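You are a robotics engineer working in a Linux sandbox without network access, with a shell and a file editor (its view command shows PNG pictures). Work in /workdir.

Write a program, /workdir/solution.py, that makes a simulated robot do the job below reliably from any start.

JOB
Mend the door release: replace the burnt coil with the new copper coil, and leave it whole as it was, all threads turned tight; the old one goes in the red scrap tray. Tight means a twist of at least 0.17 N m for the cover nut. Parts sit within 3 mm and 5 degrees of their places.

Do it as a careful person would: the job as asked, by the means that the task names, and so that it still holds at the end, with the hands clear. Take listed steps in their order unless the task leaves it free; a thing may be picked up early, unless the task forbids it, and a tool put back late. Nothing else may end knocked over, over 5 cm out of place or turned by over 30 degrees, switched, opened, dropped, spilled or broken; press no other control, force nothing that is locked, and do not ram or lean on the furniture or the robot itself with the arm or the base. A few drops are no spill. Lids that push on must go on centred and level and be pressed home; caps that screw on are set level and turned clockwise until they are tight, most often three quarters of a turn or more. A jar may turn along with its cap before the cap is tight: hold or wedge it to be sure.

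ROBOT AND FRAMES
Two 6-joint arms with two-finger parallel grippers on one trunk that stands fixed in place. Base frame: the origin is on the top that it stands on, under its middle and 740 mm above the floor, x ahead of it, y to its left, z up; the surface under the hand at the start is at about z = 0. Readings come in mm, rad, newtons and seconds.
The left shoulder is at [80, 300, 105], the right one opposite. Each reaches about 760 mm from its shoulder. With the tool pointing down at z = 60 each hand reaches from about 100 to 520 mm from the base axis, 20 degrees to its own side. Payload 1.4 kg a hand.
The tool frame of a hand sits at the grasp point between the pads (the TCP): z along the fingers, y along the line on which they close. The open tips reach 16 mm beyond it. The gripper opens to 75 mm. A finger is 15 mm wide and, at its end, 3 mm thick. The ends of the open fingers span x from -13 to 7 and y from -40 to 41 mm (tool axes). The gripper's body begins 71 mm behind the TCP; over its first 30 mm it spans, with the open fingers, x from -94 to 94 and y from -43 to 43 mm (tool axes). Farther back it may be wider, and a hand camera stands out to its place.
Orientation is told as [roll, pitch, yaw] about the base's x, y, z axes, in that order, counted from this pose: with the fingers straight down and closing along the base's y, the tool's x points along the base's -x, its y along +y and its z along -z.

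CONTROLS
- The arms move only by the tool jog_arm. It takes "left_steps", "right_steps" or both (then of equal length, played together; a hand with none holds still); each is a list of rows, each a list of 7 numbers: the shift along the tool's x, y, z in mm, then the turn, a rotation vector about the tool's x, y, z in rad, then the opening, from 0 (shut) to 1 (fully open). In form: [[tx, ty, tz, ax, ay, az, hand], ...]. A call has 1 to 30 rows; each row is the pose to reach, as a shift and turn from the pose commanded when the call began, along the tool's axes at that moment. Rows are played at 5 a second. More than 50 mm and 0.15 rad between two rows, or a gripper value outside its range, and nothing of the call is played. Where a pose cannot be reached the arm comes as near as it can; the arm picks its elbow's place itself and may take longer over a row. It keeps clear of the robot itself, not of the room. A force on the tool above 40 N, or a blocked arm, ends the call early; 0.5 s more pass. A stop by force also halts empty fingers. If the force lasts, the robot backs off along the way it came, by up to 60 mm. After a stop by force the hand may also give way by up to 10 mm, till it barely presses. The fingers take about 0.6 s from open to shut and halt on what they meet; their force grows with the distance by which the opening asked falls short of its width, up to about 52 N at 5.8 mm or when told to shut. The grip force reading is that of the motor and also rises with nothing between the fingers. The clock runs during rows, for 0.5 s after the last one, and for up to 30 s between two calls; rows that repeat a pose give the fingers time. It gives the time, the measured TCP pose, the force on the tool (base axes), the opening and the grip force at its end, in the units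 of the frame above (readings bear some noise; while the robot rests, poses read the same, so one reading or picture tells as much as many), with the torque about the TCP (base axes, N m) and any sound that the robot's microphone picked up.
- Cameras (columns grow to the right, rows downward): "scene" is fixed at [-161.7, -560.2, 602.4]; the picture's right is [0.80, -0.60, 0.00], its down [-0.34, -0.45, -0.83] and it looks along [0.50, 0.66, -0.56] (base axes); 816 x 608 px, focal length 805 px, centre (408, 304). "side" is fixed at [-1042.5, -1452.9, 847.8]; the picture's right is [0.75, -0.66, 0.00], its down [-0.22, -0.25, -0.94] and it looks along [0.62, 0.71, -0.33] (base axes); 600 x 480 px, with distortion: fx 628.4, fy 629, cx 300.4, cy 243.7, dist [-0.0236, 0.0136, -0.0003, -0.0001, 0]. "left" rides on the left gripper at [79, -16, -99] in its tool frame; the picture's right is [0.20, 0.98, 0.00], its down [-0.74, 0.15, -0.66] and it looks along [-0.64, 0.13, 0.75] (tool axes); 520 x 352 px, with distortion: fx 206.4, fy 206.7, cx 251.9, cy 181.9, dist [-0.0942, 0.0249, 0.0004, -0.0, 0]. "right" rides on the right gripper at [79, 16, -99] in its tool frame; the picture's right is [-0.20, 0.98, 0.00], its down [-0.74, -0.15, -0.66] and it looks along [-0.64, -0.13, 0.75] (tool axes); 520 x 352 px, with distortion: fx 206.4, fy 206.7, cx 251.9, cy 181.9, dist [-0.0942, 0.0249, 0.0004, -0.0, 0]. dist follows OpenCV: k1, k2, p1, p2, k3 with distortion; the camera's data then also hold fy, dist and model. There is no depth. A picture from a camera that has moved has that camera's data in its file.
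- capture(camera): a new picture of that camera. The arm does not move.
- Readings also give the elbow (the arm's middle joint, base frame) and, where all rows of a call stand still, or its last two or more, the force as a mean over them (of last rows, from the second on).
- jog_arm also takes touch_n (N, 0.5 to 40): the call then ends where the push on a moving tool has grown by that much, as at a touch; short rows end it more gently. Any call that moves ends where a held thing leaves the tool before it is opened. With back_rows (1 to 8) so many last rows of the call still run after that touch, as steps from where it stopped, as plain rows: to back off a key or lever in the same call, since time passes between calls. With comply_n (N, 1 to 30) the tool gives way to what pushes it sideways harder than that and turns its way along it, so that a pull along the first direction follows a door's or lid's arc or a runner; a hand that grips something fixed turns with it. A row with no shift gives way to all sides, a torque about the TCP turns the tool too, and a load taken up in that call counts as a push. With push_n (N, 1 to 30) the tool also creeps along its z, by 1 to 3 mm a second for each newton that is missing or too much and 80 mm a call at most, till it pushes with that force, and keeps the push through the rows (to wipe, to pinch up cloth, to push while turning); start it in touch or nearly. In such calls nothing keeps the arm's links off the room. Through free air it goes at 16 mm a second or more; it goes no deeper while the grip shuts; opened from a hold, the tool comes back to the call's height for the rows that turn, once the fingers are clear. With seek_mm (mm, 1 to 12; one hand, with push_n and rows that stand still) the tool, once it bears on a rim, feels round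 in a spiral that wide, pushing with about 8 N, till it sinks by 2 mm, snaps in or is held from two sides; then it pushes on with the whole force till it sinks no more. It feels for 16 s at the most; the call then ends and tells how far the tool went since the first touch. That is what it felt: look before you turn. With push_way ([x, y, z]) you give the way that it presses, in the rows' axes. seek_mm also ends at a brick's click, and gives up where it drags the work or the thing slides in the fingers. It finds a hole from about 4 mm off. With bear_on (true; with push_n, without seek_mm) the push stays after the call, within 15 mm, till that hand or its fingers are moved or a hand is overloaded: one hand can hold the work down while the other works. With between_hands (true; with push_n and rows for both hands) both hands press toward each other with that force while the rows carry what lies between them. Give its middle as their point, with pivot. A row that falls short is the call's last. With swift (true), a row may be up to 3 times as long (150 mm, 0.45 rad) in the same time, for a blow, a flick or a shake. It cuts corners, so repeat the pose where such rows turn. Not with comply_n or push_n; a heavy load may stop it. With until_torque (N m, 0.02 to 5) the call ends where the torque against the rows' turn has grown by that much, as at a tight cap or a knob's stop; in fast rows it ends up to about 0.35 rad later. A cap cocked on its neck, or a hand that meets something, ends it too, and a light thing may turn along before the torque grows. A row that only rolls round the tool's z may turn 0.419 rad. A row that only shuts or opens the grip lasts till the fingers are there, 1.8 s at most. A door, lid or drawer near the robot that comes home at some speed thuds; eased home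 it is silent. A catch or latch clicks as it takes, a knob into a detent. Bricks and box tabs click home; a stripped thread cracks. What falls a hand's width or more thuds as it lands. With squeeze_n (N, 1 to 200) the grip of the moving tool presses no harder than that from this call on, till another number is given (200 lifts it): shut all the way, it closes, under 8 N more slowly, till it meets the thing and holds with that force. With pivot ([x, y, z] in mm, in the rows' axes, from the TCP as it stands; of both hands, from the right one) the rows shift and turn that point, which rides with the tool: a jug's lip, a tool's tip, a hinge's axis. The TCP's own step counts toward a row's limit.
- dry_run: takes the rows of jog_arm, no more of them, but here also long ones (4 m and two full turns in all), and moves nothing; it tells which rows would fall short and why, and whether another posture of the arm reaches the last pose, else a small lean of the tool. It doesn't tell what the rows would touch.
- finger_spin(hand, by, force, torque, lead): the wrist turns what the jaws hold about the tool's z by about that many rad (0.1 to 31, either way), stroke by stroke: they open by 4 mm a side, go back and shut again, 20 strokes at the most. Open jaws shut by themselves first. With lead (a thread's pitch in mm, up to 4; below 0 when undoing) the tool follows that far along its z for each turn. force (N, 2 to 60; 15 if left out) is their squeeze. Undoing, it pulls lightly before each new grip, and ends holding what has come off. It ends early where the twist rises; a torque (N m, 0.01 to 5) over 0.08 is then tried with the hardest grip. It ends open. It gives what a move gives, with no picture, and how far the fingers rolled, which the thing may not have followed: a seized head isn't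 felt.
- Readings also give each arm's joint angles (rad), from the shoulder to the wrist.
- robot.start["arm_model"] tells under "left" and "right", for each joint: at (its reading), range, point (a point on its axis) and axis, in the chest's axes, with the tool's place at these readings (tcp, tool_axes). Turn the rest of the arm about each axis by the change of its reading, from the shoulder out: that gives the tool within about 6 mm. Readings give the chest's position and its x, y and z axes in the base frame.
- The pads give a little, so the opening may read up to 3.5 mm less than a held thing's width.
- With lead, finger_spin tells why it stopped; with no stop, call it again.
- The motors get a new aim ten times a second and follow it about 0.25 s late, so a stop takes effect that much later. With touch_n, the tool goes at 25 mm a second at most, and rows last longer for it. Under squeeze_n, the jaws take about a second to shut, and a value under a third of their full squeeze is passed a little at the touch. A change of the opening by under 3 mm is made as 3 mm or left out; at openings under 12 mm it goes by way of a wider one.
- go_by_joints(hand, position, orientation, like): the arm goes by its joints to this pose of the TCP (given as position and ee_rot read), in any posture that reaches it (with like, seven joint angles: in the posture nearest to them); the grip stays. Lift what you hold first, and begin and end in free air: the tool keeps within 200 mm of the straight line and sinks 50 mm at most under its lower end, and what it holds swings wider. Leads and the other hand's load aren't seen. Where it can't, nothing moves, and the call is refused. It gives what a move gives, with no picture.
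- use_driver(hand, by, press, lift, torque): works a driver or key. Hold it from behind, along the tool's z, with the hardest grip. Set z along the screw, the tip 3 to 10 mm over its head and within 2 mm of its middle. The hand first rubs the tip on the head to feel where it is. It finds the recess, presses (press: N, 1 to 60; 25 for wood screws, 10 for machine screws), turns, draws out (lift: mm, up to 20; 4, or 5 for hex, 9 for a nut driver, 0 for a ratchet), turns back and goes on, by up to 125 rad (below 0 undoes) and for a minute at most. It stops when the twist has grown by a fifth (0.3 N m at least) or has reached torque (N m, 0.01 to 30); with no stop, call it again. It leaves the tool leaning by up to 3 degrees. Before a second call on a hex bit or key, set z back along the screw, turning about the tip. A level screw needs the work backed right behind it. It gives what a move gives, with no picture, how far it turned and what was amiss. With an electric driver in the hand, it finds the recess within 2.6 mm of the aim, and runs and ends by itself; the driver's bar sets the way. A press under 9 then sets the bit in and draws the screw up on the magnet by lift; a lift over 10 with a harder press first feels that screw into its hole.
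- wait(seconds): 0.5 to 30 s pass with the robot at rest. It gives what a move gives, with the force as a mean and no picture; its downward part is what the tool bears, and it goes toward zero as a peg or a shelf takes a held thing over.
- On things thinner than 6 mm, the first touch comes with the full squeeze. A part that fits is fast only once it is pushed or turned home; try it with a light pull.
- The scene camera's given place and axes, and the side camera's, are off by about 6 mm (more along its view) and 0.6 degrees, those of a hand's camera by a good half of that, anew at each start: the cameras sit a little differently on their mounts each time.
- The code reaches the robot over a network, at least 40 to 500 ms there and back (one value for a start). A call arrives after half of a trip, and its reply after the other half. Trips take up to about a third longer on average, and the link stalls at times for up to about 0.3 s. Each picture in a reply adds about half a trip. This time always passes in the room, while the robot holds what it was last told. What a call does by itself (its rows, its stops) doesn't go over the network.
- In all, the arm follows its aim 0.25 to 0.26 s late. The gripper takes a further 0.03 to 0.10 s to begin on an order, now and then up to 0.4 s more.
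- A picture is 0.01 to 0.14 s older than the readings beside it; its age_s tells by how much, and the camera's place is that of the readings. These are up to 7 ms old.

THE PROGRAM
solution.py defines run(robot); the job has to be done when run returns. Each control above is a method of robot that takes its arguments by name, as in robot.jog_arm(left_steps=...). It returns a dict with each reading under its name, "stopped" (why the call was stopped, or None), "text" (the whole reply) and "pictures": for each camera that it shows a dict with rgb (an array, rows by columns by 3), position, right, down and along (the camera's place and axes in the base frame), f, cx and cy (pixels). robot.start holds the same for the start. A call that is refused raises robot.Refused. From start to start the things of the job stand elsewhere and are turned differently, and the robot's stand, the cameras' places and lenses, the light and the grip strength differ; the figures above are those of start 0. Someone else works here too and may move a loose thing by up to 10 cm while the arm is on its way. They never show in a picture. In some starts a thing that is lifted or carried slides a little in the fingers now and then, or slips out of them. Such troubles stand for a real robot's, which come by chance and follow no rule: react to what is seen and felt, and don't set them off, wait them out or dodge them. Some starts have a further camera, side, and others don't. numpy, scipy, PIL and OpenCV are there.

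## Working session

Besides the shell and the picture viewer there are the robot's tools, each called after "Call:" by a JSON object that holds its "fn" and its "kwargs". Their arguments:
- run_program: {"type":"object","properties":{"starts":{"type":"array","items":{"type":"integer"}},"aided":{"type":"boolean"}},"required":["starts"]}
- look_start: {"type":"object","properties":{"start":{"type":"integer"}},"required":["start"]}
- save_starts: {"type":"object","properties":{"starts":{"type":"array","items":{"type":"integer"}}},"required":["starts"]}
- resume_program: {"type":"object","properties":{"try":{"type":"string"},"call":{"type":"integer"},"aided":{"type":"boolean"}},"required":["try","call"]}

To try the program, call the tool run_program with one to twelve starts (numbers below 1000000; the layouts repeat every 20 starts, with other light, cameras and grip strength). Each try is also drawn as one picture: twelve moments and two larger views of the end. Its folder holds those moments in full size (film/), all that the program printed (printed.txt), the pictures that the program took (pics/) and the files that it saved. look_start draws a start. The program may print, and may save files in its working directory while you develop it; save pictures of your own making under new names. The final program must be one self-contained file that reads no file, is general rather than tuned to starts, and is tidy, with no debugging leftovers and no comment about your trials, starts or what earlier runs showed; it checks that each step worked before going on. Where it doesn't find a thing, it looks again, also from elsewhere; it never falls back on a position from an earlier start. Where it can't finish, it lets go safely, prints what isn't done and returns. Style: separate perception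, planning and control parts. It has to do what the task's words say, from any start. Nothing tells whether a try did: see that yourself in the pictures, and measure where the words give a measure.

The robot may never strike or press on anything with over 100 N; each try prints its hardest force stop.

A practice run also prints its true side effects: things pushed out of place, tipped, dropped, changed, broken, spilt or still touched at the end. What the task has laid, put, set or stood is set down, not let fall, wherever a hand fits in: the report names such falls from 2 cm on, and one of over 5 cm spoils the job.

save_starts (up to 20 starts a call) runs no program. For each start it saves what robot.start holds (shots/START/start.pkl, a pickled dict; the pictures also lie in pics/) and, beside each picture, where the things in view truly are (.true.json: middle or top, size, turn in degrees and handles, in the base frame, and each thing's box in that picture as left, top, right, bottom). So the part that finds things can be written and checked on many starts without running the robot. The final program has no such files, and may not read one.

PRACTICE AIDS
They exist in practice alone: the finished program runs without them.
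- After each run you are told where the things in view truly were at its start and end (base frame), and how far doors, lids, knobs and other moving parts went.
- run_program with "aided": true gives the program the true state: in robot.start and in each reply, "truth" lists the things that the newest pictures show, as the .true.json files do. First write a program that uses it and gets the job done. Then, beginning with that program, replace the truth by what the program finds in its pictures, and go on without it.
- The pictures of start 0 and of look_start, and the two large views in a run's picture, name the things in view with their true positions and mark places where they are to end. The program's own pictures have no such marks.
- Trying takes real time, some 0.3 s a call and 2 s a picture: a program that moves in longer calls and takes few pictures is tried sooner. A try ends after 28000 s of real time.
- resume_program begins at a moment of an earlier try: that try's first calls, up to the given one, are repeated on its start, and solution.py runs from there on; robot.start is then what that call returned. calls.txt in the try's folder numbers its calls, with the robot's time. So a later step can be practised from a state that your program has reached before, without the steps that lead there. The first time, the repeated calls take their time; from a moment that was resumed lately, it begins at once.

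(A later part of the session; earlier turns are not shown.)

View /workdir/dev/a.png

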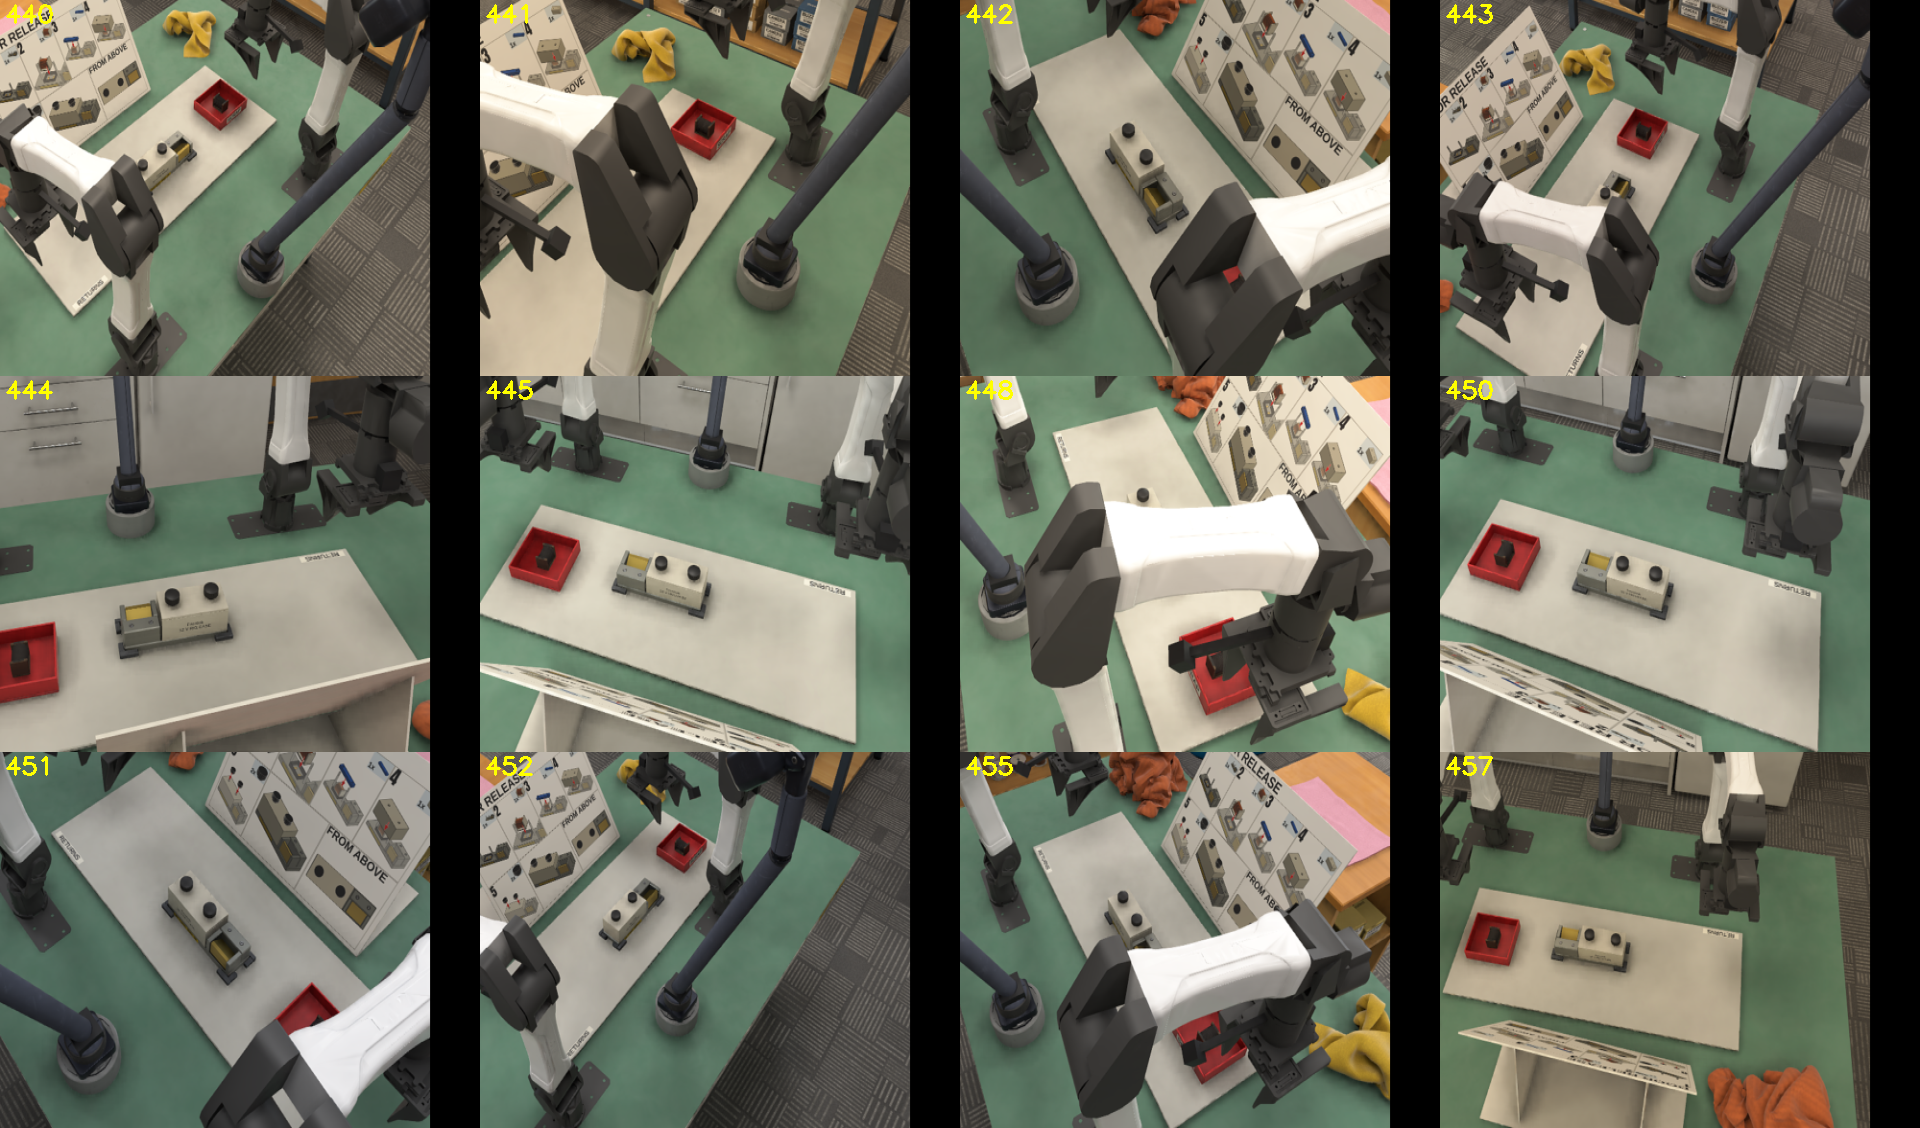

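```bash
cd /workdir && cp dev/solution_torque.py solution.py
```

```text
(no output)
```

Call:
{"fn": "resume_program", "kwargs": {"try": "047_start457", "call": 627, "aided": true}}

```text
start 457: the program ran to its end; ended at 1696 s after 158 calls; force stops 0; side effects: none; picture: runs/048_start457/film.png
truly, at the start (base frame, mm): copper coil middle [377.0, 386.0, 22.0], turned 54.0 degrees; release cover middle [335.0, 60.0, 41.0], turned -90.0 degrees; cover nut middle [335.0, 92.0, 70.0], turned -90.0 degrees; cover nut middle [335.0, 28.0, 70.0], turned -90.0 degrees; red scrap tray top [355.0, -215.0, 12.0], turned -90.0 degrees; red scrap tray middle [355.0, -215.0, 22.0], turned -90.0 degrees; yellow duster middle [617.0, -372.0, 21.0], its own corners [[702.0, -328.0, 1.0], [663.0, -416.0, 1.0], [667.0, -401.0, 3.0], [561.0, -282.0, 1.0]], 22% lying open; repair board middle [355.0, 50.0, 8.0], turned -90.0 degrees; orange t-shirt middle [617.0, 483.0, 44.0], its own corners (two of the hem, then the upper outer ends) [[523.0, 475.0, 4.0], [627.0, 502.0, 2.0], [536.0, 354.0, 12.0], [548.0, 542.0, 1.0]], the middle of its top edge [727.0, 451.0, 4.0], 12% lying open; release leaflet middle [625.0, 82.0, 133.0], turned -92.0 degrees; release body middle [335.0, 30.0, 40.0], turned -90.0 degrees; controller kit board middle [570.0, 205.0, -186.0], turned -90.0 degrees
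truly, at the end (base frame, mm): copper coil middle [336.0, 60.0, 34.0], turned -91.0 degrees; release cover middle [336.0, 60.0, 41.0], turned -90.0 degrees; cover nut middle [336.0, 92.0, 70.0], turned 117.0 degrees; cover nut middle [335.0, 28.0, 70.0], turned -154.0 degrees; burnt coil middle [355.0, -213.0, 26.0], turned -179.0 degrees; red scrap tray top [355.0, -215.0, 12.0], turned -90.0 degrees; release body middle [335.0, 30.0, 40.0], turned -90.0 degrees; repair board middle [355.0, 50.0, 8.0], turned -90.0 degrees; red scrap tray middle [355.0, -215.0, 22.0], turned -90.0 degrees; release leaflet middle [625.0, 82.0, 133.0], turned -92.0 degrees; yellow duster middle [617.0, -372.0, 21.0], its own corners [[702.0, -328.0, 1.0], [663.0, -416.0, 1.0], [667.0, -401.0, 3.0], [561.0, -282.0, 1.0]], 22% lying open; controller kit board middle [570.0, 205.0, -186.0], turned -90.0 degrees
nutA left tighten with 0.17: stopped True nut yaw 119.0 -> 119.0 Mz -0.02 0.02
  undone to -179.0 ; again (deg from where it was left : Mz) 58:0.12 54:0.14 50:0.12 45:0.08 41:0.12 37:0.12 33:0.12 29:0.13 26:0.12 22:0.11 19:0.18 16:0.20 13:0.20 10:0.23 9:0.29 6:0.29 4:0.38 3:0.39 1:0.36 0:0.40 -1:0.46 -2:0.40
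nutB left tighten with 0.17: stopped True nut yaw -151.0 -> -151.0 Mz 0.01 0.04
  undone to -89.0 ; again (deg from where it was left : Mz) 58:0.09 54:0.12 51:0.12 47:0.12 43:0.10 39:0.11 35:0.13 31:0.11 28:0.13 24:0.12 21:0.13 17:0.15 14:0.21 11:0.24 9:0.28 6:0.32 4:0.35 2:0.35 1:0.41 -1:0.44 -2:0.45 -3:0.42
OK calls 156 looks 69 t 1695.9 real 477
```

```bash
cd /workdir && cp dev/core.py solution.py && cmp solution.py runs/047_start457/solution.py && echo restored
```

```text
restored
```

```bash
cd /workdir && md5sum solution.py dev/core.py dev/core047.py && wc -l solution.py && python3 -m py_compile solution.py && echo compiled && grep -nE "open\(|pickle|truth|imread|\.save\(|imwrite" solution.py; ls
```

```text
0a9bc34ec67553ac88ed073cfd54a5f6  solution.py
0a9bc34ec67553ac88ed073cfd54a5f6  dev/core.py
0a9bc34ec67553ac88ed073cfd54a5f6  dev/core047.py
2124 solution.py
compiled
__pycache__
build.sh
dev
pics
runs
shots
solution.py
src
start0
```

Call:
{"fn": "run_program", "kwargs": {"starts": [446,447,449,453,454,456,458,459,460,461,462,472], "aided": false}}

```text
start 446: the program ran to its end; ended at 1327 s after 552 calls; force stops 0; side effects: none; picture: runs/049_start446/film.png
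truly, at the start (base frame, mm): copper coil middle [288.0, 269.0, 22.0], turned -109.0 degrees; release cover middle [335.0, 10.0, 41.0], turned -90.0 degrees; cover nut middle [335.0, 42.0, 70.0], turned -90.0 degrees; cover nut middle [335.0, -22.0, 70.0], turned -90.0 degrees; red scrap tray top [355.0, -265.0, 12.0], turned -90.0 degrees; red scrap tray middle [355.0, -265.0, 22.0], turned -90.0 degrees; yellow duster middle [617.0, -422.0, 21.0], its own corners [[702.0, -378.0, 1.0], [663.0, -466.0, 1.0], [667.0, -451.0, 3.0], [561.0, -332.0, 1.0]], 22% lying open; orange t-shirt middle [617.0, 433.0, 44.0], its own corners (two of the hem, then the upper outer ends) [[523.0, 425.0, 4.0], [627.0, 452.0, 2.0], [536.0, 304.0, 12.0], [548.0, 492.0, 1.0]], the middle of its top edge [727.0, 401.0, 4.0], 12% lying open; release body middle [335.0, -20.0, 40.0], turned -90.0 degrees; repair board middle [355.0, 0.0, 8.0], turned -90.0 degrees; release leaflet middle [621.0, 20.0, 133.0], turned -94.0 degrees
truly, at the end (base frame, mm): copper coil middle [334.0, 10.0, 34.0], turned 90.0 degrees; release cover middle [334.0, 10.0, 41.0], turned -90.0 degrees; cover nut middle [334.0, 42.0, 70.0], turned -45.0 degrees; cover nut middle [334.0, -22.0, 70.0], turned -48.0 degrees; burnt coil middle [355.0, -265.0, 26.0], turned -180.0 degrees; red scrap tray top [355.0, -265.0, 12.0], turned -90.0 degrees; red scrap tray middle [355.0, -265.0, 22.0], turned -90.0 degrees; release body middle [334.0, -20.0, 40.0], turned -90.0 degrees; repair board middle [355.0, 0.0, 8.0], turned -90.0 degrees; yellow duster middle [617.0, -422.0, 21.0], its own corners [[702.0, -378.0, 1.0], [663.0, -466.0, 1.0], [667.0, -451.0, 3.0], [561.0, -332.0, 1.0]], 22% lying open; orange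 t-shirt middle [617.0, 433.0, 44.0], its own corners (two of the hem, then the upper outer ends) [[523.0, 425.0, 4.0], [627.0, 452.0, 2.0], [536.0, 304.0, 12.0], [548.0, 492.0, 1.0]], the middle of its top edge [727.0, 401.0, 4.0], 12% lying open
Done: find the release from the left.
Done: find the release from the right.
Done: find the scrap tray.
Done: find the new coil.
Done: take a cover nut off.
Done: take a cover nut off.
Done: take the cover off.
Done: take the retainer bar off.
Done: put the burnt coil in the scrap tray.
Done: fit the new coil.
Trying again: the retainer bar is not where it was.
Done: fit the retainer bar.
Done: fit the cover.
Done: screw a cover nut on tight.
Done: screw a cover nut on tight.
Done: see that the burnt coil is still in the tray.

start 447: the program ran to its end; ended at 1336 s after 535 calls; force stops 0; side effects: none; picture: runs/049_start447/film.png
truly, at the start (base frame, mm): copper coil middle [264.0, 230.0, 22.0], turned -136.0 degrees; release cover middle [285.0, -40.0, 41.0], turned -90.0 degrees; cover nut middle [285.0, -8.0, 70.0], turned -90.0 degrees; cover nut middle [285.0, -72.0, 70.0], turned -90.0 degrees; red scrap tray top [305.0, -315.0, 12.0], turned -90.0 degrees; red scrap tray middle [305.0, -315.0, 22.0], turned -90.0 degrees; orange t-shirt middle [567.0, 383.0, 44.0], its own corners (two of the hem, then the upper outer ends) [[473.0, 375.0, 4.0], [577.0, 402.0, 2.0], [486.0, 254.0, 12.0], [498.0, 442.0, 1.0]], the middle of its top edge [677.0, 351.0, 4.0], 12% lying open; release body middle [285.0, -70.0, 40.0], turned -90.0 degrees; yellow duster middle [567.0, -472.0, 21.0], its own corners [[652.0, -428.0, 1.0], [613.0, -516.0, 1.0], [617.0, -501.0, 3.0], [511.0, -382.0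, 1.0]], 22% lying open; repair board middle [305.0, -50.0, 8.0], turned -90.0 degrees; release leaflet middle [577.0, -14.0, 133.0], turned -90.0 degrees
truly, at the end (base frame, mm): copper coil middle [285.0, -40.0, 34.0], turned 90.0 degrees; coil retainer middle [285.0, -41.0, 53.0], turned -90.0 degrees; release cover middle [285.0, -40.0, 41.0], turned -90.0 degrees; cover nut middle [285.0, -8.0, 70.0], turned -49.0 degrees; cover nut middle [285.0, -72.0, 70.0], turned -27.0 degrees; burnt coil middle [306.0, -316.0, 26.0], turned 180.0 degrees; red scrap tray top [305.0, -315.0, 12.0], turned -90.0 degrees; red scrap tray middle [305.0, -315.0, 22.0], turned -90.0 degrees; release body middle [285.0, -70.0, 40.0], turned -90.0 degrees; orange t-shirt middle [567.0, 383.0, 44.0], its own corners (two of the hem, then the upper outer ends) [[473.0, 375.0, 4.0], [577.0, 402.0, 2.0], [486.0, 254.0, 12.0], [498.0, 442.0, 1.0]], the middle of its top edge [677.0, 351.0, 4.0], 12% lying open; repair board middle [305.0, -50.0, 8.0], turned -90.0 degrees; yellow duster middle [567.0, -472.0, 21.0], its own corners [[652.0, -428.0, 1.0], [613.0, -516.0, 1.0], [617.0, -501.0, 3.0], [511.0, -382.0, 1.0]], 22% lying open; release leaflet middle [577.0, -14.0, 133.0], turned -90.0 degrees
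Done: find the release from the left.
Done: find the release from the right.
Done: find the scrap tray.
Done: find the new coil.
Done: take a cover nut off.
Done: take a cover nut off.
Done: take the cover off.
Done: take the retainer bar off.
Done: put the burnt coil in the scrap tray.
Done: fit the new coil.
Done: fit the retainer bar.
Done: fit the cover.
Done: screw a cover nut on tight.
Done: screw a cover nut on tight.
Done: see that the burnt coil is still in the tray.

start 449: the program ran to its end; ended at 1371 s after 553 calls; force stops 0; side effects: none; picture: runs/049_start449/film.png
truly, at the start (base frame, mm): copper coil middle [443.0, 231.0, 22.0], turned -23.0 degrees; release cover middle [335.0, -40.0, 41.0], turned -90.0 degrees; cover nut middle [335.0, -8.0, 70.0], turned -90.0 degrees; cover nut middle [335.0, -72.0, 70.0], turned -90.0 degrees; red scrap tray top [355.0, -315.0, 12.0], turned -90.0 degrees; red scrap tray middle [355.0, -315.0, 22.0], turned -90.0 degrees; release body middle [335.0, -70.0, 40.0], turned -90.0 degrees; orange t-shirt middle [617.0, 383.0, 44.0], its own corners (two of the hem, then the upper outer ends) [[523.0, 375.0, 4.0], [627.0, 402.0, 2.0], [536.0, 254.0, 12.0], [548.0, 442.0, 1.0]], the middle of its top edge [727.0, 351.0, 4.0], 12% lying open; repair board middle [355.0, -50.0, 8.0], turned -90.0 degrees; yellow duster middle [617.0, -472.0, 21.0], its own corners [[702.0, -428.0, 1.0], [663.0, -516.0, 1.0], [667.0, -501.0, 3.0], [561.0, -382.0, 1.0]], 22% lying open; release leaflet middle [620.0, -62.0, 133.0], turned -92.0 degrees
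truly, at the end (base frame, mm): copper coil middle [335.0, -40.0, 34.0], turned -90.0 degrees; coil retainer middle [334.0, -41.0, 53.0], turned -90.0 degrees; release cover middle [335.0, -39.0, 41.0], turned -90.0 degrees; cover nut middle [334.0, -8.0, 70.0], turned -65.0 degrees; cover nut middle [334.0, -72.0, 70.0], turned -63.0 degrees; burnt coil middle [356.0, -316.0, 26.0], turned -180.0 degrees; red scrap tray top [355.0, -315.0, 12.0], turned -90.0 degrees; red scrap tray middle [355.0, -315.0, 22.0], turned -90.0 degrees; release body middle [334.0, -70.0, 40.0], turned -90.0 degrees; repair board middle [355.0, -50.0, 8.0], turned -90.0 degrees; orange t-shirt middle [617.0, 383.0, 44.0], its own corners (two of the hem, then the upper outer ends) [[523.0, 375.0, 4.0], [627.0, 402.0, 2.0], [536.0, 254.0, 12.0], [548.0, 442.0, 1.0]], the middle of its top edge [727.0, 351.0, 4.0], 12% lying open; yellow duster middle [617.0, -472.0, 21.0], its own corners [[702.0, -428.0, 1.0], [663.0, -516.0, 1.0], [667.0, -501.0, 3.0], [561.0, -382.0, 1.0]], 22% lying open; release leaflet middle [620.0, -62.0, 133.0], turned -92.0 degrees
Done: find the release from the left.
Done: find the release from the right.
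Done: find the scrap tray.
Done: find the new coil.
Done: take a cover nut off.
Done: take a cover nut off.
Done: take the cover off.
Done: take the retainer bar off.
Done: put the burnt coil in the scrap tray.
Done: fit the new coil.
Done: fit the retainer bar.
Done: fit the cover.
Done: screw a cover nut on tight.
Done: screw a cover nut on tight.
Done: see that the burnt coil is still in the tray.

start 453: the program ran to its end; ended at 1242 s after 513 calls; force stops 0; side effects: none; picture: runs/049_start453/film.png
truly, at the start (base frame, mm): copper coil middle [452.0, -12.0, 22.0], turned 99.0 degrees; release cover middle [335.0, -90.0, 41.0], turned -90.0 degrees; cover nut middle [335.0, -58.0, 70.0], turned -90.0 degrees; cover nut middle [335.0, -122.0, 70.0], turned -90.0 degrees; red scrap tray top [355.0, -365.0, 12.0], turned -90.0 degrees; red scrap tray middle [355.0, -365.0, 22.0], turned -90.0 degrees; release body middle [335.0, -120.0, 40.0], turned -90.0 degrees; repair board middle [355.0, -100.0, 8.0], turned -90.0 degrees; orange t-shirt middle [617.0, 333.0, 44.0], its own corners (two of the hem, then the upper outer ends) [[523.0, 325.0, 4.0], [627.0, 352.0, 2.0], [536.0, 204.0, 12.0], [548.0, 392.0, 1.0]], the middle of its top edge [727.0, 301.0, 4.0], 12% lying open; release leaflet middle [629.0, -100.0, 133.0], turned -90.0 degrees; yellow duster middle [617.0, -522.0, 21.0], its own corners [[702.0, -478.0, 1.0], [663.0, -566.0, 1.0], [667.0, -551.0, 3.0], [561.0, -432.0, 1.0]], 22% lying open
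truly, at the end (base frame, mm): copper coil middle [335.0, -91.0, 34.0], turned -90.0 degrees; release cover middle [334.0, -90.0, 41.0], turned -90.0 degrees; cover nut middle [335.0, -58.0, 70.0], turned 26.0 degrees; cover nut middle [335.0, -122.0, 70.0], turned -48.0 degrees; burnt coil middle [355.0, -364.0, 26.0], turned -180.0 degrees; red scrap tray top [355.0, -365.0, 12.0], turned -90.0 degrees; red scrap tray middle [355.0, -365.0, 22.0], turned -90.0 degrees; release body middle [335.0, -120.0, 40.0], turned -90.0 degrees; repair board middle [355.0, -100.0, 8.0], turned -90.0 degrees; orange t-shirt middle [617.0, 333.0, 44.0], its own corners (two of the hem, then the upper outer ends) [[523.0, 325.0, 4.0], [627.0, 352.0, 2.0], [536.0, 204.0, 12.0], [548.0, 392.0, 1.0]], the middle of its top edge [727.0, 301.0, 4.0], 12% lying open; yellow duster middle [617.0, -522.0, 21.0], its own corners [[702.0, -478.0, 1.0], [663.0, -566.0, 1.0], [667.0, -551.0, 3.0], [561.0, -432.0, 1.0]], 22% lying open; release leaflet middle [629.0, -100.0, 133.0], turned -90.0 degrees
Done: find the release from the left.
Done: find the release from the right.
Done: find the scrap tray.
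Done: find the new coil.
Done: take a cover nut off.
Done: take a cover nut off.
Done: take the cover off.
Done: take the retainer bar off.
Done: put the burnt coil in the scrap tray.
Done: fit the new coil.
Done: fit the retainer bar.
Done: fit the cover.
Done: screw a cover nut on tight.
Done: screw a cover nut on tight.
Done: see that the burnt coil is still in the tray.

start 454: the program ran to its end; ended at 1436 s after 551 calls; force stops 0; side effects: none; picture: runs/049_start454/film.png
truly, at the start (base frame, mm): copper coil middle [382.0, 268.0, 22.0], turned 47.0 degrees; release cover middle [335.0, 10.0, 41.0], turned -90.0 degrees; cover nut middle [335.0, 42.0, 70.0], turned -90.0 degrees; cover nut middle [335.0, -22.0, 70.0], turned -90.0 degrees; red scrap tray top [355.0, -265.0, 12.0], turned -90.0 degrees; red scrap tray middle [355.0, -265.0, 22.0], turned -90.0 degrees; yellow duster middle [617.0, -422.0, 21.0], its own corners [[702.0, -378.0, 1.0], [663.0, -466.0, 1.0], [667.0, -451.0, 3.0], [561.0, -332.0, 1.0]], 22% lying open; orange t-shirt middle [617.0, 433.0, 44.0], its own corners (two of the hem, then the upper outer ends) [[523.0, 425.0, 4.0], [627.0, 452.0, 2.0], [536.0, 304.0, 12.0], [548.0, 492.0, 1.0]], the middle of its top edge [727.0, 401.0, 4.0], 12% lying open; release body middle [335.0, -20.0, 40.0], turned -90.0 degrees; repair board middle [355.0, 0.0, 8.0], turned -90.0 degrees; release leaflet middle [633.0, 21.0, 133.0], turned -90.0 degrees
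truly, at the end (base frame, mm): copper coil middle [335.0, 10.0, 34.0], turned -91.0 degrees; coil retainer middle [335.0, 11.0, 53.0], turned -90.0 degrees; release cover middle [336.0, 9.0, 41.0], turned -91.0 degrees; cover nut middle [335.0, 42.0, 70.0], turned 123.0 degrees; cover nut middle [335.0, -22.0, 70.0], turned 35.0 degrees; burnt coil middle [355.0, -265.0, 26.0], turned -180.0 degrees; red scrap tray top [355.0, -265.0, 12.0], turned -90.0 degrees; red scrap tray middle [355.0, -265.0, 22.0], turned -90.0 degrees; release body middle [335.0, -20.0, 40.0], turned -90.0 degrees; repair board middle [355.0, 0.0, 8.0], turned -90.0 degrees; yellow duster middle [617.0, -422.0, 21.0], its own corners [[702.0, -378.0, 1.0], [663.0, -466.0, 1.0], [667.0, -451.0, 3.0], [561.0, -332.0, 1.0]], 22% lying open; orange t-shirt middle [617.0, 433.0, 44.0], its own corners (two of the hem, then the upper outer ends) [[523.0, 425.0, 4.0], [627.0, 452.0, 2.0], [536.0, 304.0, 12.0], [548.0, 492.0, 1.0]], the middle of its top edge [727.0, 401.0, 4.0], 12% lying open
Done: find the release from the left.
Done: find the release from the right.
Done: find the scrap tray.
Done: find the new coil.
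Done: take a cover nut off.
Done: take a cover nut off.
Done: take the cover off.
Done: take the retainer bar off.
Done: put the burnt coil in the scrap tray.
Trying again: the new coil is not where it was.
Done: fit the new coil.
Done: fit the retainer bar.
Done: fit the cover.
Done: screw a cover nut on tight.
Done: screw a cover nut on tight.
Done: see that the burnt coil is still in the tray.

start 456: the program ran to its end; ended at 1361 s after 544 calls; force stops 0; side effects: none; picture: runs/049_start456/film.png
truly, at the start (base frame, mm): copper coil middle [445.0, 121.0, 22.0], turned -168.0 degrees; release cover middle [335.0, 10.0, 41.0], turned -90.0 degrees; cover nut middle [335.0, 42.0, 70.0], turned -90.0 degrees; cover nut middle [335.0, -22.0, 70.0], turned -90.0 degrees; red scrap tray top [355.0, -265.0, 12.0], turned -90.0 degrees; red scrap tray middle [355.0, -265.0, 22.0], turned -90.0 degrees; yellow duster middle [617.0, -422.0, 21.0], its own corners [[702.0, -378.0, 1.0], [663.0, -466.0, 1.0], [667.0, -451.0, 3.0], [561.0, -332.0, 1.0]], 22% lying open; orange t-shirt middle [617.0, 433.0, 44.0], its own corners (two of the hem, then the upper outer ends) [[523.0, 425.0, 4.0], [627.0, 452.0, 2.0], [536.0, 304.0, 12.0], [548.0, 492.0, 1.0]], the middle of its top edge [727.0, 401.0, 4.0], 12% lying open; release body middle [335.0, -20.0, 40.0], turned -90.0 degrees; repair board middle [355.0, 0.0, 8.0], turned -90.0 degrees; release leaflet middle [618.0, -12.0, 133.0], turned -94.0 degrees
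truly, at the end (base frame, mm): copper coil middle [334.0, 10.0, 34.0], turned 90.0 degrees; coil retainer middle [334.0, 10.0, 53.0], turned -90.0 degrees; release cover middle [335.0, 9.0, 41.0], turned -90.0 degrees; cover nut middle [335.0, 42.0, 70.0], turned 46.0 degrees; cover nut middle [334.0, -22.0, 70.0], turned 61.0 degrees; burnt coil middle [354.0, -265.0, 26.0], turned -180.0 degrees; red scrap tray top [355.0, -265.0, 12.0], turned -90.0 degrees; red scrap tray middle [355.0, -265.0, 22.0], turned -90.0 degrees; release body middle [334.0, -20.0, 40.0], turned -90.0 degrees; repair board middle [355.0, 0.0, 8.0], turned -90.0 degrees; yellow duster middle [617.0, -422.0, 21.0], its own corners [[702.0, -378.0, 1.0], [663.0, -466.0, 1.0], [667.0, -451.0, 3.0], [561.0, -332.0, 1.0]], 22% lying open; orange t-shirt middle [617.0, 433.0, 44.0], its own corners (two of the hem, then the upper outer ends) [[523.0, 425.0, 4.0], [627.0, 452.0, 2.0], [536.0, 304.0, 12.0], [548.0, 492.0, 1.0]], the middle of its top edge [727.0, 401.0, 4.0], 12% lying open
Done: find the release from the left.
Done: find the release from the right.
Done: find the scrap tray.
Done: find the new coil.
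Done: take a cover nut off.
Done: take a cover nut off.
Done: take the cover off.
Done: take the retainer bar off.
Done: put the burnt coil in the scrap tray.
Done: fit the new coil.
Done: fit the retainer bar.
Done: fit the cover.
Done: screw a cover nut on tight.
Done: screw a cover nut on tight.
Done: see that the burnt coil is still in the tray.

start 458: the program ran to its end; ended at 1283 s after 527 calls; force stops 0; side effects: none; picture: runs/049_start458/film.png
truly, at the start (base frame, mm): copper coil middle [253.0, 291.0, 22.0], turned -177.0 degrees; release cover middle [285.0, 60.0, 41.0], turned -90.0 degrees; cover nut middle [285.0, 92.0, 70.0], turned -90.0 degrees; cover nut middle [285.0, 28.0, 70.0], turned -90.0 degrees; red scrap tray top [305.0, -215.0, 12.0], turned -90.0 degrees; red scrap tray middle [305.0, -215.0, 22.0], turned -90.0 degrees; yellow duster middle [567.0, -372.0, 21.0], its own corners [[652.0, -328.0, 1.0], [613.0, -416.0, 1.0], [617.0, -401.0, 3.0], [511.0, -282.0, 1.0]], 22% lying open; orange t-shirt middle [567.0, 483.0, 44.0], its own corners (two of the hem, then the upper outer ends) [[473.0, 475.0, 4.0], [577.0, 502.0, 2.0], [486.0, 354.0, 12.0], [498.0, 542.0, 1.0]], the middle of its top edge [677.0, 451.0, 4.0], 12% lying open; release leaflet middle [575.0, 73.0, 133.0], turned -92.0 degrees; repair board middle [305.0, 50.0, 8.0], turned -90.0 degrees; release body middle [285.0, 30.0, 40.0], turned -90.0 degrees
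truly, at the end (base frame, mm): copper coil middle [286.0, 60.0, 34.0], turned 90.0 degrees; release cover middle [285.0, 60.0, 41.0], turned -90.0 degrees; cover nut middle [285.0, 92.0, 70.0], turned 98.0 degrees; cover nut middle [285.0, 28.0, 70.0], turned 45.0 degrees; burnt coil middle [306.0, -215.0, 26.0], turned -179.0 degrees; red scrap tray top [305.0, -215.0, 12.0], turned -90.0 degrees; red scrap tray middle [305.0, -215.0, 22.0], turned -90.0 degrees; repair board middle [305.0, 50.0, 8.0], turned -90.0 degrees; yellow duster middle [567.0, -372.0, 21.0], its own corners [[652.0, -328.0, 1.0], [613.0, -416.0, 1.0], [617.0, -401.0, 3.0], [511.0, -282.0, 1.0]], 22% lying open; release body middle [285.0, 30.0, 40.0], turned -90.0 degrees; orange t-shirt middle [567.0, 483.0, 44.0], its own corners (two of the hem, then the upper outer ends) [[473.0, 475.0, 4.0], [577.0, 502.0, 2.0], [486.0, 354.0, 12.0], [498.0, 542.0, 1.0]], the middle of its top edge [677.0, 451.0, 4.0], 12% lying open; release leaflet middle [575.0, 73.0, 133.0], turned -92.0 degrees
Done: find the release from the left.
Done: find the release from the right.
Done: find the scrap tray.
Done: find the new coil.
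Done: take a cover nut off.
Done: take a cover nut off.
Done: take the cover off.
Done: take the retainer bar off.
Done: put the burnt coil in the scrap tray.
Done: fit the new coil.
Done: fit the retainer bar.
Trying again: the cover is not where it was.
Done: fit the cover.
Done: screw a cover nut on tight.
Done: screw a cover nut on tight.
Done: see that the burnt coil is still in the tray.

start 459: the program ran to its end; ended at 1379 s after 576 calls; force stops 0; side effects: none; picture: runs/049_start459/film.png
truly, at the start (base frame, mm): copper coil middle [327.0, 312.0, 22.0], turned -102.0 degrees; release cover middle [335.0, 10.0, 41.0], turned -90.0 degrees; cover nut middle [335.0, 42.0, 70.0], turned -90.0 degrees; cover nut middle [335.0, -22.0, 70.0], turned -90.0 degrees; red scrap tray top [355.0, -265.0, 12.0], turned -90.0 degrees; red scrap tray middle [355.0, -265.0, 22.0], turned -90.0 degrees; yellow duster middle [617.0, -422.0, 21.0], its own corners [[702.0, -378.0, 1.0], [663.0, -466.0, 1.0], [667.0, -451.0, 3.0], [561.0, -332.0, 1.0]], 22% lying open; orange t-shirt middle [617.0, 433.0, 44.0], its own corners (two of the hem, then the upper outer ends) [[523.0, 425.0, 4.0], [627.0, 452.0, 2.0], [536.0, 304.0, 12.0], [548.0, 492.0, 1.0]], the middle of its top edge [727.0, 401.0, 4.0], 12% lying open; release body middle [335.0, -20.0, 40.0], turned -90.0 degrees; repair board middle [355.0, 0.0, 8.0], turned -90.0 degrees; release leaflet middle [622.0, -23.0, 133.0], turned -88.0 degrees
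truly, at the end (base frame, mm): copper coil middle [335.0, 9.0, 34.0], turned 90.0 degrees; coil retainer middle [335.0, 10.0, 53.0], turned -89.0 degrees; release cover middle [334.0, 9.0, 41.0], turned -90.0 degrees; cover nut middle [335.0, 42.0, 70.0], turned 71.0 degrees; cover nut middle [335.0, -22.0, 70.0], turned -52.0 degrees; burnt coil middle [353.0, -264.0, 26.0], turned -179.0 degrees; red scrap tray top [355.0, -265.0, 12.0], turned -90.0 degrees; red scrap tray middle [355.0, -265.0, 22.0], turned -90.0 degrees; release body middle [335.0, -20.0, 40.0], turned -90.0 degrees; repair board middle [355.0, 0.0, 8.0], turned -90.0 degrees; yellow duster middle [617.0, -422.0, 21.0], its own corners [[702.0, -378.0, 1.0], [663.0, -466.0, 1.0], [667.0, -451.0, 3.0], [561.0, -332.0, 1.0]], 22% lying open; orange t-shirt middle [617.0, 433.0, 44.0], its own corners (two of the hem, then the upper outer ends) [[523.0, 425.0, 4.0], [627.0, 452.0, 2.0], [536.0, 304.0, 12.0], [548.0, 492.0, 1.0]], the middle of its top edge [727.0, 401.0, 4.0], 12% lying open
Done: find the release from the left.
Done: find the release from the right.
Done: find the scrap tray.
Done: find the new coil.
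Done: take a cover nut off.
Done: take a cover nut off.
Done: take the cover off.
Done: take the retainer bar off.
Done: put the burnt coil in the scrap tray.
Trying again: the new coil slipped out of the left hand.
Done: fit the new coil.
Done: fit the retainer bar.
Trying again: the cover is not where it was.
Done: fit the cover.
Done: screw a cover nut on tight.
Done: screw a cover nut on tight.
Done: see that the burnt coil is still in the tray.

start 460: the program ran to its end; ended at 1360 s after 564 calls; force stops 0; side effects: none; picture: runs/049_start460/film.png
truly, at the start (base frame, mm): copper coil middle [308.0, 304.0, 22.0], turned 171.0 degrees; release cover middle [335.0, 10.0, 41.0], turned -90.0 degrees; cover nut middle [335.0, 42.0, 70.0], turned -90.0 degrees; cover nut middle [335.0, -22.0, 70.0], turned -90.0 degrees; red scrap tray top [355.0, -265.0, 12.0], turned -90.0 degrees; red scrap tray middle [355.0, -265.0, 22.0], turned -90.0 degrees; orange t-shirt middle [617.0, 433.0, 44.0], its own corners (two of the hem, then the upper outer ends) [[523.0, 425.0, 4.0], [627.0, 452.0, 2.0], [536.0, 304.0, 12.0], [548.0, 492.0, 1.0]], the middle of its top edge [727.0, 401.0, 4.0], 12% lying open; yellow duster middle [617.0, -422.0, 21.0], its own corners [[702.0, -378.0, 1.0], [663.0, -466.0, 1.0], [667.0, -451.0, 3.0], [561.0, -332.0, 1.0]], 22% lying open; release body middle [335.0, -20.0, 40.0], turned -90.0 degrees; repair board middle [355.0, 0.0, 8.0], turned -90.0 degrees; release leaflet middle [635.0, 37.0, 133.0], turned -90.0 degrees
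truly, at the end (base frame, mm): copper coil middle [335.0, 10.0, 34.0], turned 90.0 degrees; release cover middle [335.0, 10.0, 41.0], turned -90.0 degrees; cover nut middle [335.0, 43.0, 70.0], turned 13.0 degrees; cover nut middle [335.0, -21.0, 70.0], turned 5.0 degrees; burnt coil middle [354.0, -265.0, 26.0], turned -179.0 degrees; red scrap tray top [355.0, -265.0, 12.0], turned -90.0 degrees; red scrap tray middle [355.0, -265.0, 22.0], turned -90.0 degrees; release body middle [335.0, -19.0, 40.0], turned -90.0 degrees; repair board middle [355.0, 0.0, 8.0], turned -90.0 degrees; orange t-shirt middle [617.0, 433.0, 44.0], its own corners (two of the hem, then the upper outer ends) [[523.0, 425.0, 4.0], [627.0, 452.0, 2.0], [536.0, 304.0, 12.0], [548.0, 492.0, 1.0]], the middle of its top edge [727.0, 401.0, 4.0], 12% lying open; yellow duster middle [617.0, -422.0, 21.0], its own corners [[702.0, -378.0, 1.0], [663.0, -466.0, 1.0], [667.0, -451.0, 3.0], [561.0, -332.0, 1.0]], 22% lying open
Done: find the release from the left.
Done: find the release from the right.
Done: find the scrap tray.
Done: find the new coil.
Done: take a cover nut off.
Done: take a cover nut off.
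Done: take the cover off.
Done: take the retainer bar off.
Done: put the burnt coil in the scrap tray.
Trying again: the new coil slipped out of the left hand.
Done: fit the new coil.
Done: fit the retainer bar.
Done: fit the cover.
Done: screw a cover nut on tight.
Done: screw a cover nut on tight.
Done: see that the burnt coil is still in the tray.

start 461: the program ran to its end; ended at 1334 s after 526 calls; force stops 0; side effects: none; picture: runs/049_start461/film.png
truly, at the start (base frame, mm): copper coil middle [306.0, 328.0, 22.0], turned 24.0 degrees; release cover middle [235.0, 60.0, 41.0], turned -90.0 degrees; cover nut middle [235.0, 92.0, 70.0], turned -90.0 degrees; cover nut middle [235.0, 28.0, 70.0], turned -90.0 degrees; red scrap tray top [255.0, -215.0, 12.0], turned -90.0 degrees; yellow duster middle [517.0, -372.0, 21.0], its own corners [[602.0, -328.0, 1.0], [563.0, -416.0, 1.0], [567.0, -401.0, 3.0], [461.0, -282.0, 1.0]], 22% lying open; red scrap tray middle [255.0, -215.0, 22.0], turned -90.0 degrees; release leaflet middle [502.0, 103.0, 133.0], turned -90.0 degrees; orange t-shirt middle [517.0, 483.0, 44.0], its own corners (two of the hem, then the upper outer ends) [[423.0, 475.0, 4.0], [527.0, 502.0, 2.0], [436.0, 354.0, 12.0], [448.0, 542.0, 1.0]], the middle of its top edge [627.0, 451.0, 4.0], 12% lying open; repair board middle [255.0, 50.0, 8.0], turned -90.0 degrees; release body middle [235.0, 30.0, 40.0], turned -90.0 degrees
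truly, at the end (base frame, mm): copper coil middle [235.0, 60.0, 34.0], turned -90.0 degrees; release cover middle [235.0, 61.0, 41.0], turned -90.0 degrees; cover nut middle [235.0, 92.0, 70.0], turned 62.0 degrees; cover nut middle [235.0, 28.0, 70.0], turned 15.0 degrees; burnt coil middle [254.0, -215.0, 26.0], turned -180.0 degrees; red scrap tray top [255.0, -215.0, 12.0], turned -90.0 degrees; red scrap tray middle [255.0, -215.0, 22.0], turned -90.0 degrees; yellow duster middle [517.0, -372.0, 21.0], its own corners [[602.0, -328.0, 1.0], [563.0, -416.0, 1.0], [567.0, -401.0, 3.0], [461.0, -282.0, 1.0]], 22% lying open; repair board middle [255.0, 50.0, 8.0], turned -90.0 degrees; orange t-shirt middle [517.0, 483.0, 44.0], its own corners (two of the hem, then the upper outer ends) [[423.0, 475.0, 4.0], [527.0, 502.0, 2.0], [436.0, 354.0, 12.0], [448.0, 542.0, 1.0]], the middle of its top edge [627.0, 451.0, 4.0], 12% lying open; release leaflet middle [502.0, 103.0, 133.0], turned -90.0 degrees; release body middle [235.0, 30.0, 40.0], turned -90.0 degrees
Done: find the release from the left.
Done: find the release from the right.
Done: find the scrap tray.
Done: find the new coil.
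Done: take a cover nut off.
Done: take a cover nut off.
Done: take the cover off.
Done: take the retainer bar off.
Done: put the burnt coil in the scrap tray.
Done: fit the new coil.
Done: fit the retainer bar.
Done: fit the cover.
Done: screw a cover nut on tight.
Done: screw a cover nut on tight.
Done: see that the burnt coil is still in the tray.

start 462: the program ran to its end; ended at 1315 s after 518 calls; force stops 0; side effects: none; picture: runs/049_start462/film.png
truly, at the start (base frame, mm): copper coil middle [276.0, 381.0, 22.0], turned 120.0 degrees; release cover middle [235.0, 110.0, 41.0], turned -90.0 degrees; cover nut middle [235.0, 142.0, 70.0], turned -90.0 degrees; cover nut middle [235.0, 78.0, 70.0], turned -90.0 degrees; red scrap tray top [255.0, -165.0, 12.0], turned -90.0 degrees; yellow duster middle [517.0, -322.0, 21.0], its own corners [[602.0, -278.0, 1.0], [563.0, -366.0, 1.0], [567.0, -351.0, 3.0], [461.0, -232.0, 1.0]], 22% lying open; red scrap tray middle [255.0, -165.0, 22.0], turned -90.0 degrees; release leaflet middle [525.0, 67.0, 133.0], turned -88.0 degrees; repair board middle [255.0, 100.0, 8.0], turned -90.0 degrees; orange t-shirt middle [517.0, 533.0, 44.0], its own corners (two of the hem, then the upper outer ends) [[423.0, 525.0, 4.0], [527.0, 552.0, 2.0], [436.0, 404.0, 12.0], [448.0, 592.0, 1.0]], the middle of its top edge [627.0, 501.0, 4.0], 12% lying open; release body middle [235.0, 80.0, 40.0], turned -90.0 degrees; brown postal box back wall middle [354.0, -315.0, -193.0], turned to -0.0 degrees (shut 90.0, open 0.0); brown postal box lid middle [455.0, -315.0, -193.0], turned to 0.0 degrees (shut 90.0, open 0.0); brown postal box right lid wing middle [458.0, -420.0, -193.0], turned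 to 0.0 degrees (shut 90.0, open 0.0); brown postal box lid flap middle [551.0, -315.0, -193.0], turned to 0.0 degrees (shut 90.0, open 0.0)
truly, at the end (base frame, mm): copper coil middle [235.0, 110.0, 34.0], turned 89.0 degrees; release cover middle [234.0, 110.0, 41.0], turned -90.0 degrees; cover nut middle [235.0, 142.0, 70.0], turned -47.0 degrees; cover nut middle [235.0, 78.0, 70.0], turned 46.0 degrees; burnt coil middle [256.0, -164.0, 26.0], turned 180.0 degrees; red scrap tray top [255.0, -165.0, 12.0], turned -90.0 degrees; red scrap tray middle [255.0, -165.0, 22.0], turned -90.0 degrees; repair board middle [255.0, 100.0, 8.0], turned -90.0 degrees; yellow duster middle [517.0, -322.0, 21.0], its own corners [[602.0, -278.0, 1.0], [563.0, -366.0, 1.0], [567.0, -351.0, 3.0], [461.0, -232.0, 1.0]], 22% lying open; release body middle [235.0, 80.0, 40.0], turned -90.0 degrees; orange t-shirt middle [517.0, 533.0, 44.0], its own corners (two of the hem, then the upper outer ends) [[423.0, 525.0, 4.0], [527.0, 552.0, 2.0], [436.0, 404.0, 12.0], [448.0, 592.0, 1.0]], the middle of its top edge [627.0, 501.0, 4.0], 12% lying open; brown postal box back wall middle [354.0, -315.0, -193.0], turned to -0.0 degrees (shut 90.0, open 0.0); release leaflet middle [525.0, 67.0, 133.0], turned -88.0 degrees; brown postal box lid middle [455.0, -315.0, -193.0], turned to 0.0 degrees (shut 90.0, open 0.0); brown postal box right lid wing middle [458.0, -420.0, -193.0], turned to 0.0 degrees (shut 90.0, open 0.0); brown postal box lid flap middle [551.0, -315.0, -193.0], turned to 0.0 degrees (shut 90.0, open 0.0)
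truly, parts that move: brown postal box back wall turns from 90 (shut) to 0 (open) degrees: -0 at the start, -0 to -0 on the way, -0 at the end; brown postal box lid turns from 90 (shut) to 0 (open) degrees: 0 at the start, 0 to 0 on the way, 0 at the end; brown postal box right lid wing turns from 90 (shut) to 0 (open) degrees: 0 at the start, 0 to 0 on the way, 0 at the end; brown postal box lid flap turns from 90 (shut) to 0 (open) degrees: 0 at the start, 0 to 0 on the way, 0 at the end
Done: find the release from the left.
Done: find the release from the right.
Done: find the scrap tray.
Done: find the new coil.
Done: take a cover nut off.
Done: take a cover nut off.
Done: take the cover off.
Done: take the retainer bar off.
Done: put the burnt coil in the scrap tray.
Done: fit the new coil.
Done: fit the retainer bar.
Done: fit the cover.
Done: screw a cover nut on tight.
Done: screw a cover nut on tight.
Done: see that the burnt coil is still in the tray.

start 472: the program ran to its end; ended at 1395 s after 515 calls; force stops 0; side effects: none; picture: runs/049_start472/film.png
truly, at the start (base frame, mm): copper coil middle [258.0, 182.0, 22.0], turned -66.0 degrees; release cover middle [235.0, -90.0, 41.0], turned -90.0 degrees; cover nut middle [235.0, -58.0, 70.0], turned -90.0 degrees; cover nut middle [235.0, -122.0, 70.0], turned -90.0 degrees; red scrap tray top [255.0, -365.0, 12.0], turned -90.0 degrees; orange t-shirt middle [516.0, 333.0, 43.0], its own corners (two of the hem, then the upper outer ends) [[423.0, 325.0, 3.0], [527.0, 352.0, 2.0], [437.0, 204.0, 12.0], [448.0, 392.0, 1.0]], the middle of its top edge [627.0, 301.0, 4.0], 12% lying open; red scrap tray middle [255.0, -365.0, 22.0], turned -90.0 degrees; release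 leaflet middle [523.0, -86.0, 133.0], turned -89.0 degrees; release body middle [235.0, -120.0, 40.0], turned -90.0 degrees; repair board middle [255.0, -100.0, 8.0], turned -90.0 degrees; yellow duster middle [517.0, -522.0, 21.0], its own corners [[602.0, -478.0, 1.0], [563.0, -566.0, 1.0], [567.0, -551.0, 3.0], [461.0, -432.0, 1.0]], 22% lying open
truly, at the end (base frame, mm): copper coil middle [235.0, -90.0, 34.0], turned -90.0 degrees; coil retainer middle [236.0, -90.0, 53.0], turned -90.0 degrees; release cover middle [235.0, -91.0, 41.0], turned -90.0 degrees; cover nut middle [235.0, -58.0, 70.0], turned 110.0 degrees; cover nut middle [235.0, -122.0, 70.0], turned 96.0 degrees; burnt coil middle [254.0, -366.0, 26.0], turned -179.0 degrees; red scrap tray top [255.0, -365.0, 12.0], turned -90.0 degrees; red scrap tray middle [255.0, -365.0, 22.0], turned -90.0 degrees; release body middle [235.0, -120.0, 40.0], turned -90.0 degrees; orange t-shirt middle [516.0, 333.0, 43.0], its own corners (two of the hem, then the upper outer ends) [[423.0, 325.0, 3.0], [527.0, 352.0, 2.0], [437.0, 204.0, 12.0], [448.0, 392.0, 1.0]], the middle of its top edge [627.0, 301.0, 4.0], 12% lying open; repair board middle [255.0, -100.0, 8.0], turned -90.0 degrees; yellow duster middle [517.0, -522.0, 21.0], its own corners [[602.0, -478.0, 1.0], [563.0, -566.0, 1.0], [567.0, -551.0, 3.0], [461.0, -432.0, 1.0]], 22% lying open; release leaflet middle [523.0, -86.0, 133.0], turned -89.0 degrees
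Done: find the release from the left.
Done: find the release from the right.
Done: find the scrap tray.
Done: find the new coil.
Done: take a cover nut off.
Done: take a cover nut off.
Done: take the cover off.
Done: take the retainer bar off.
Done: put the burnt coil in the scrap tray.
Done: fit the new coil.
Done: fit the retainer bar.
Done: fit the cover.
Done: screw a cover nut on tight.
Done: screw a cover nut on tight.
Done: see that the burnt coil is still in the tray.
```

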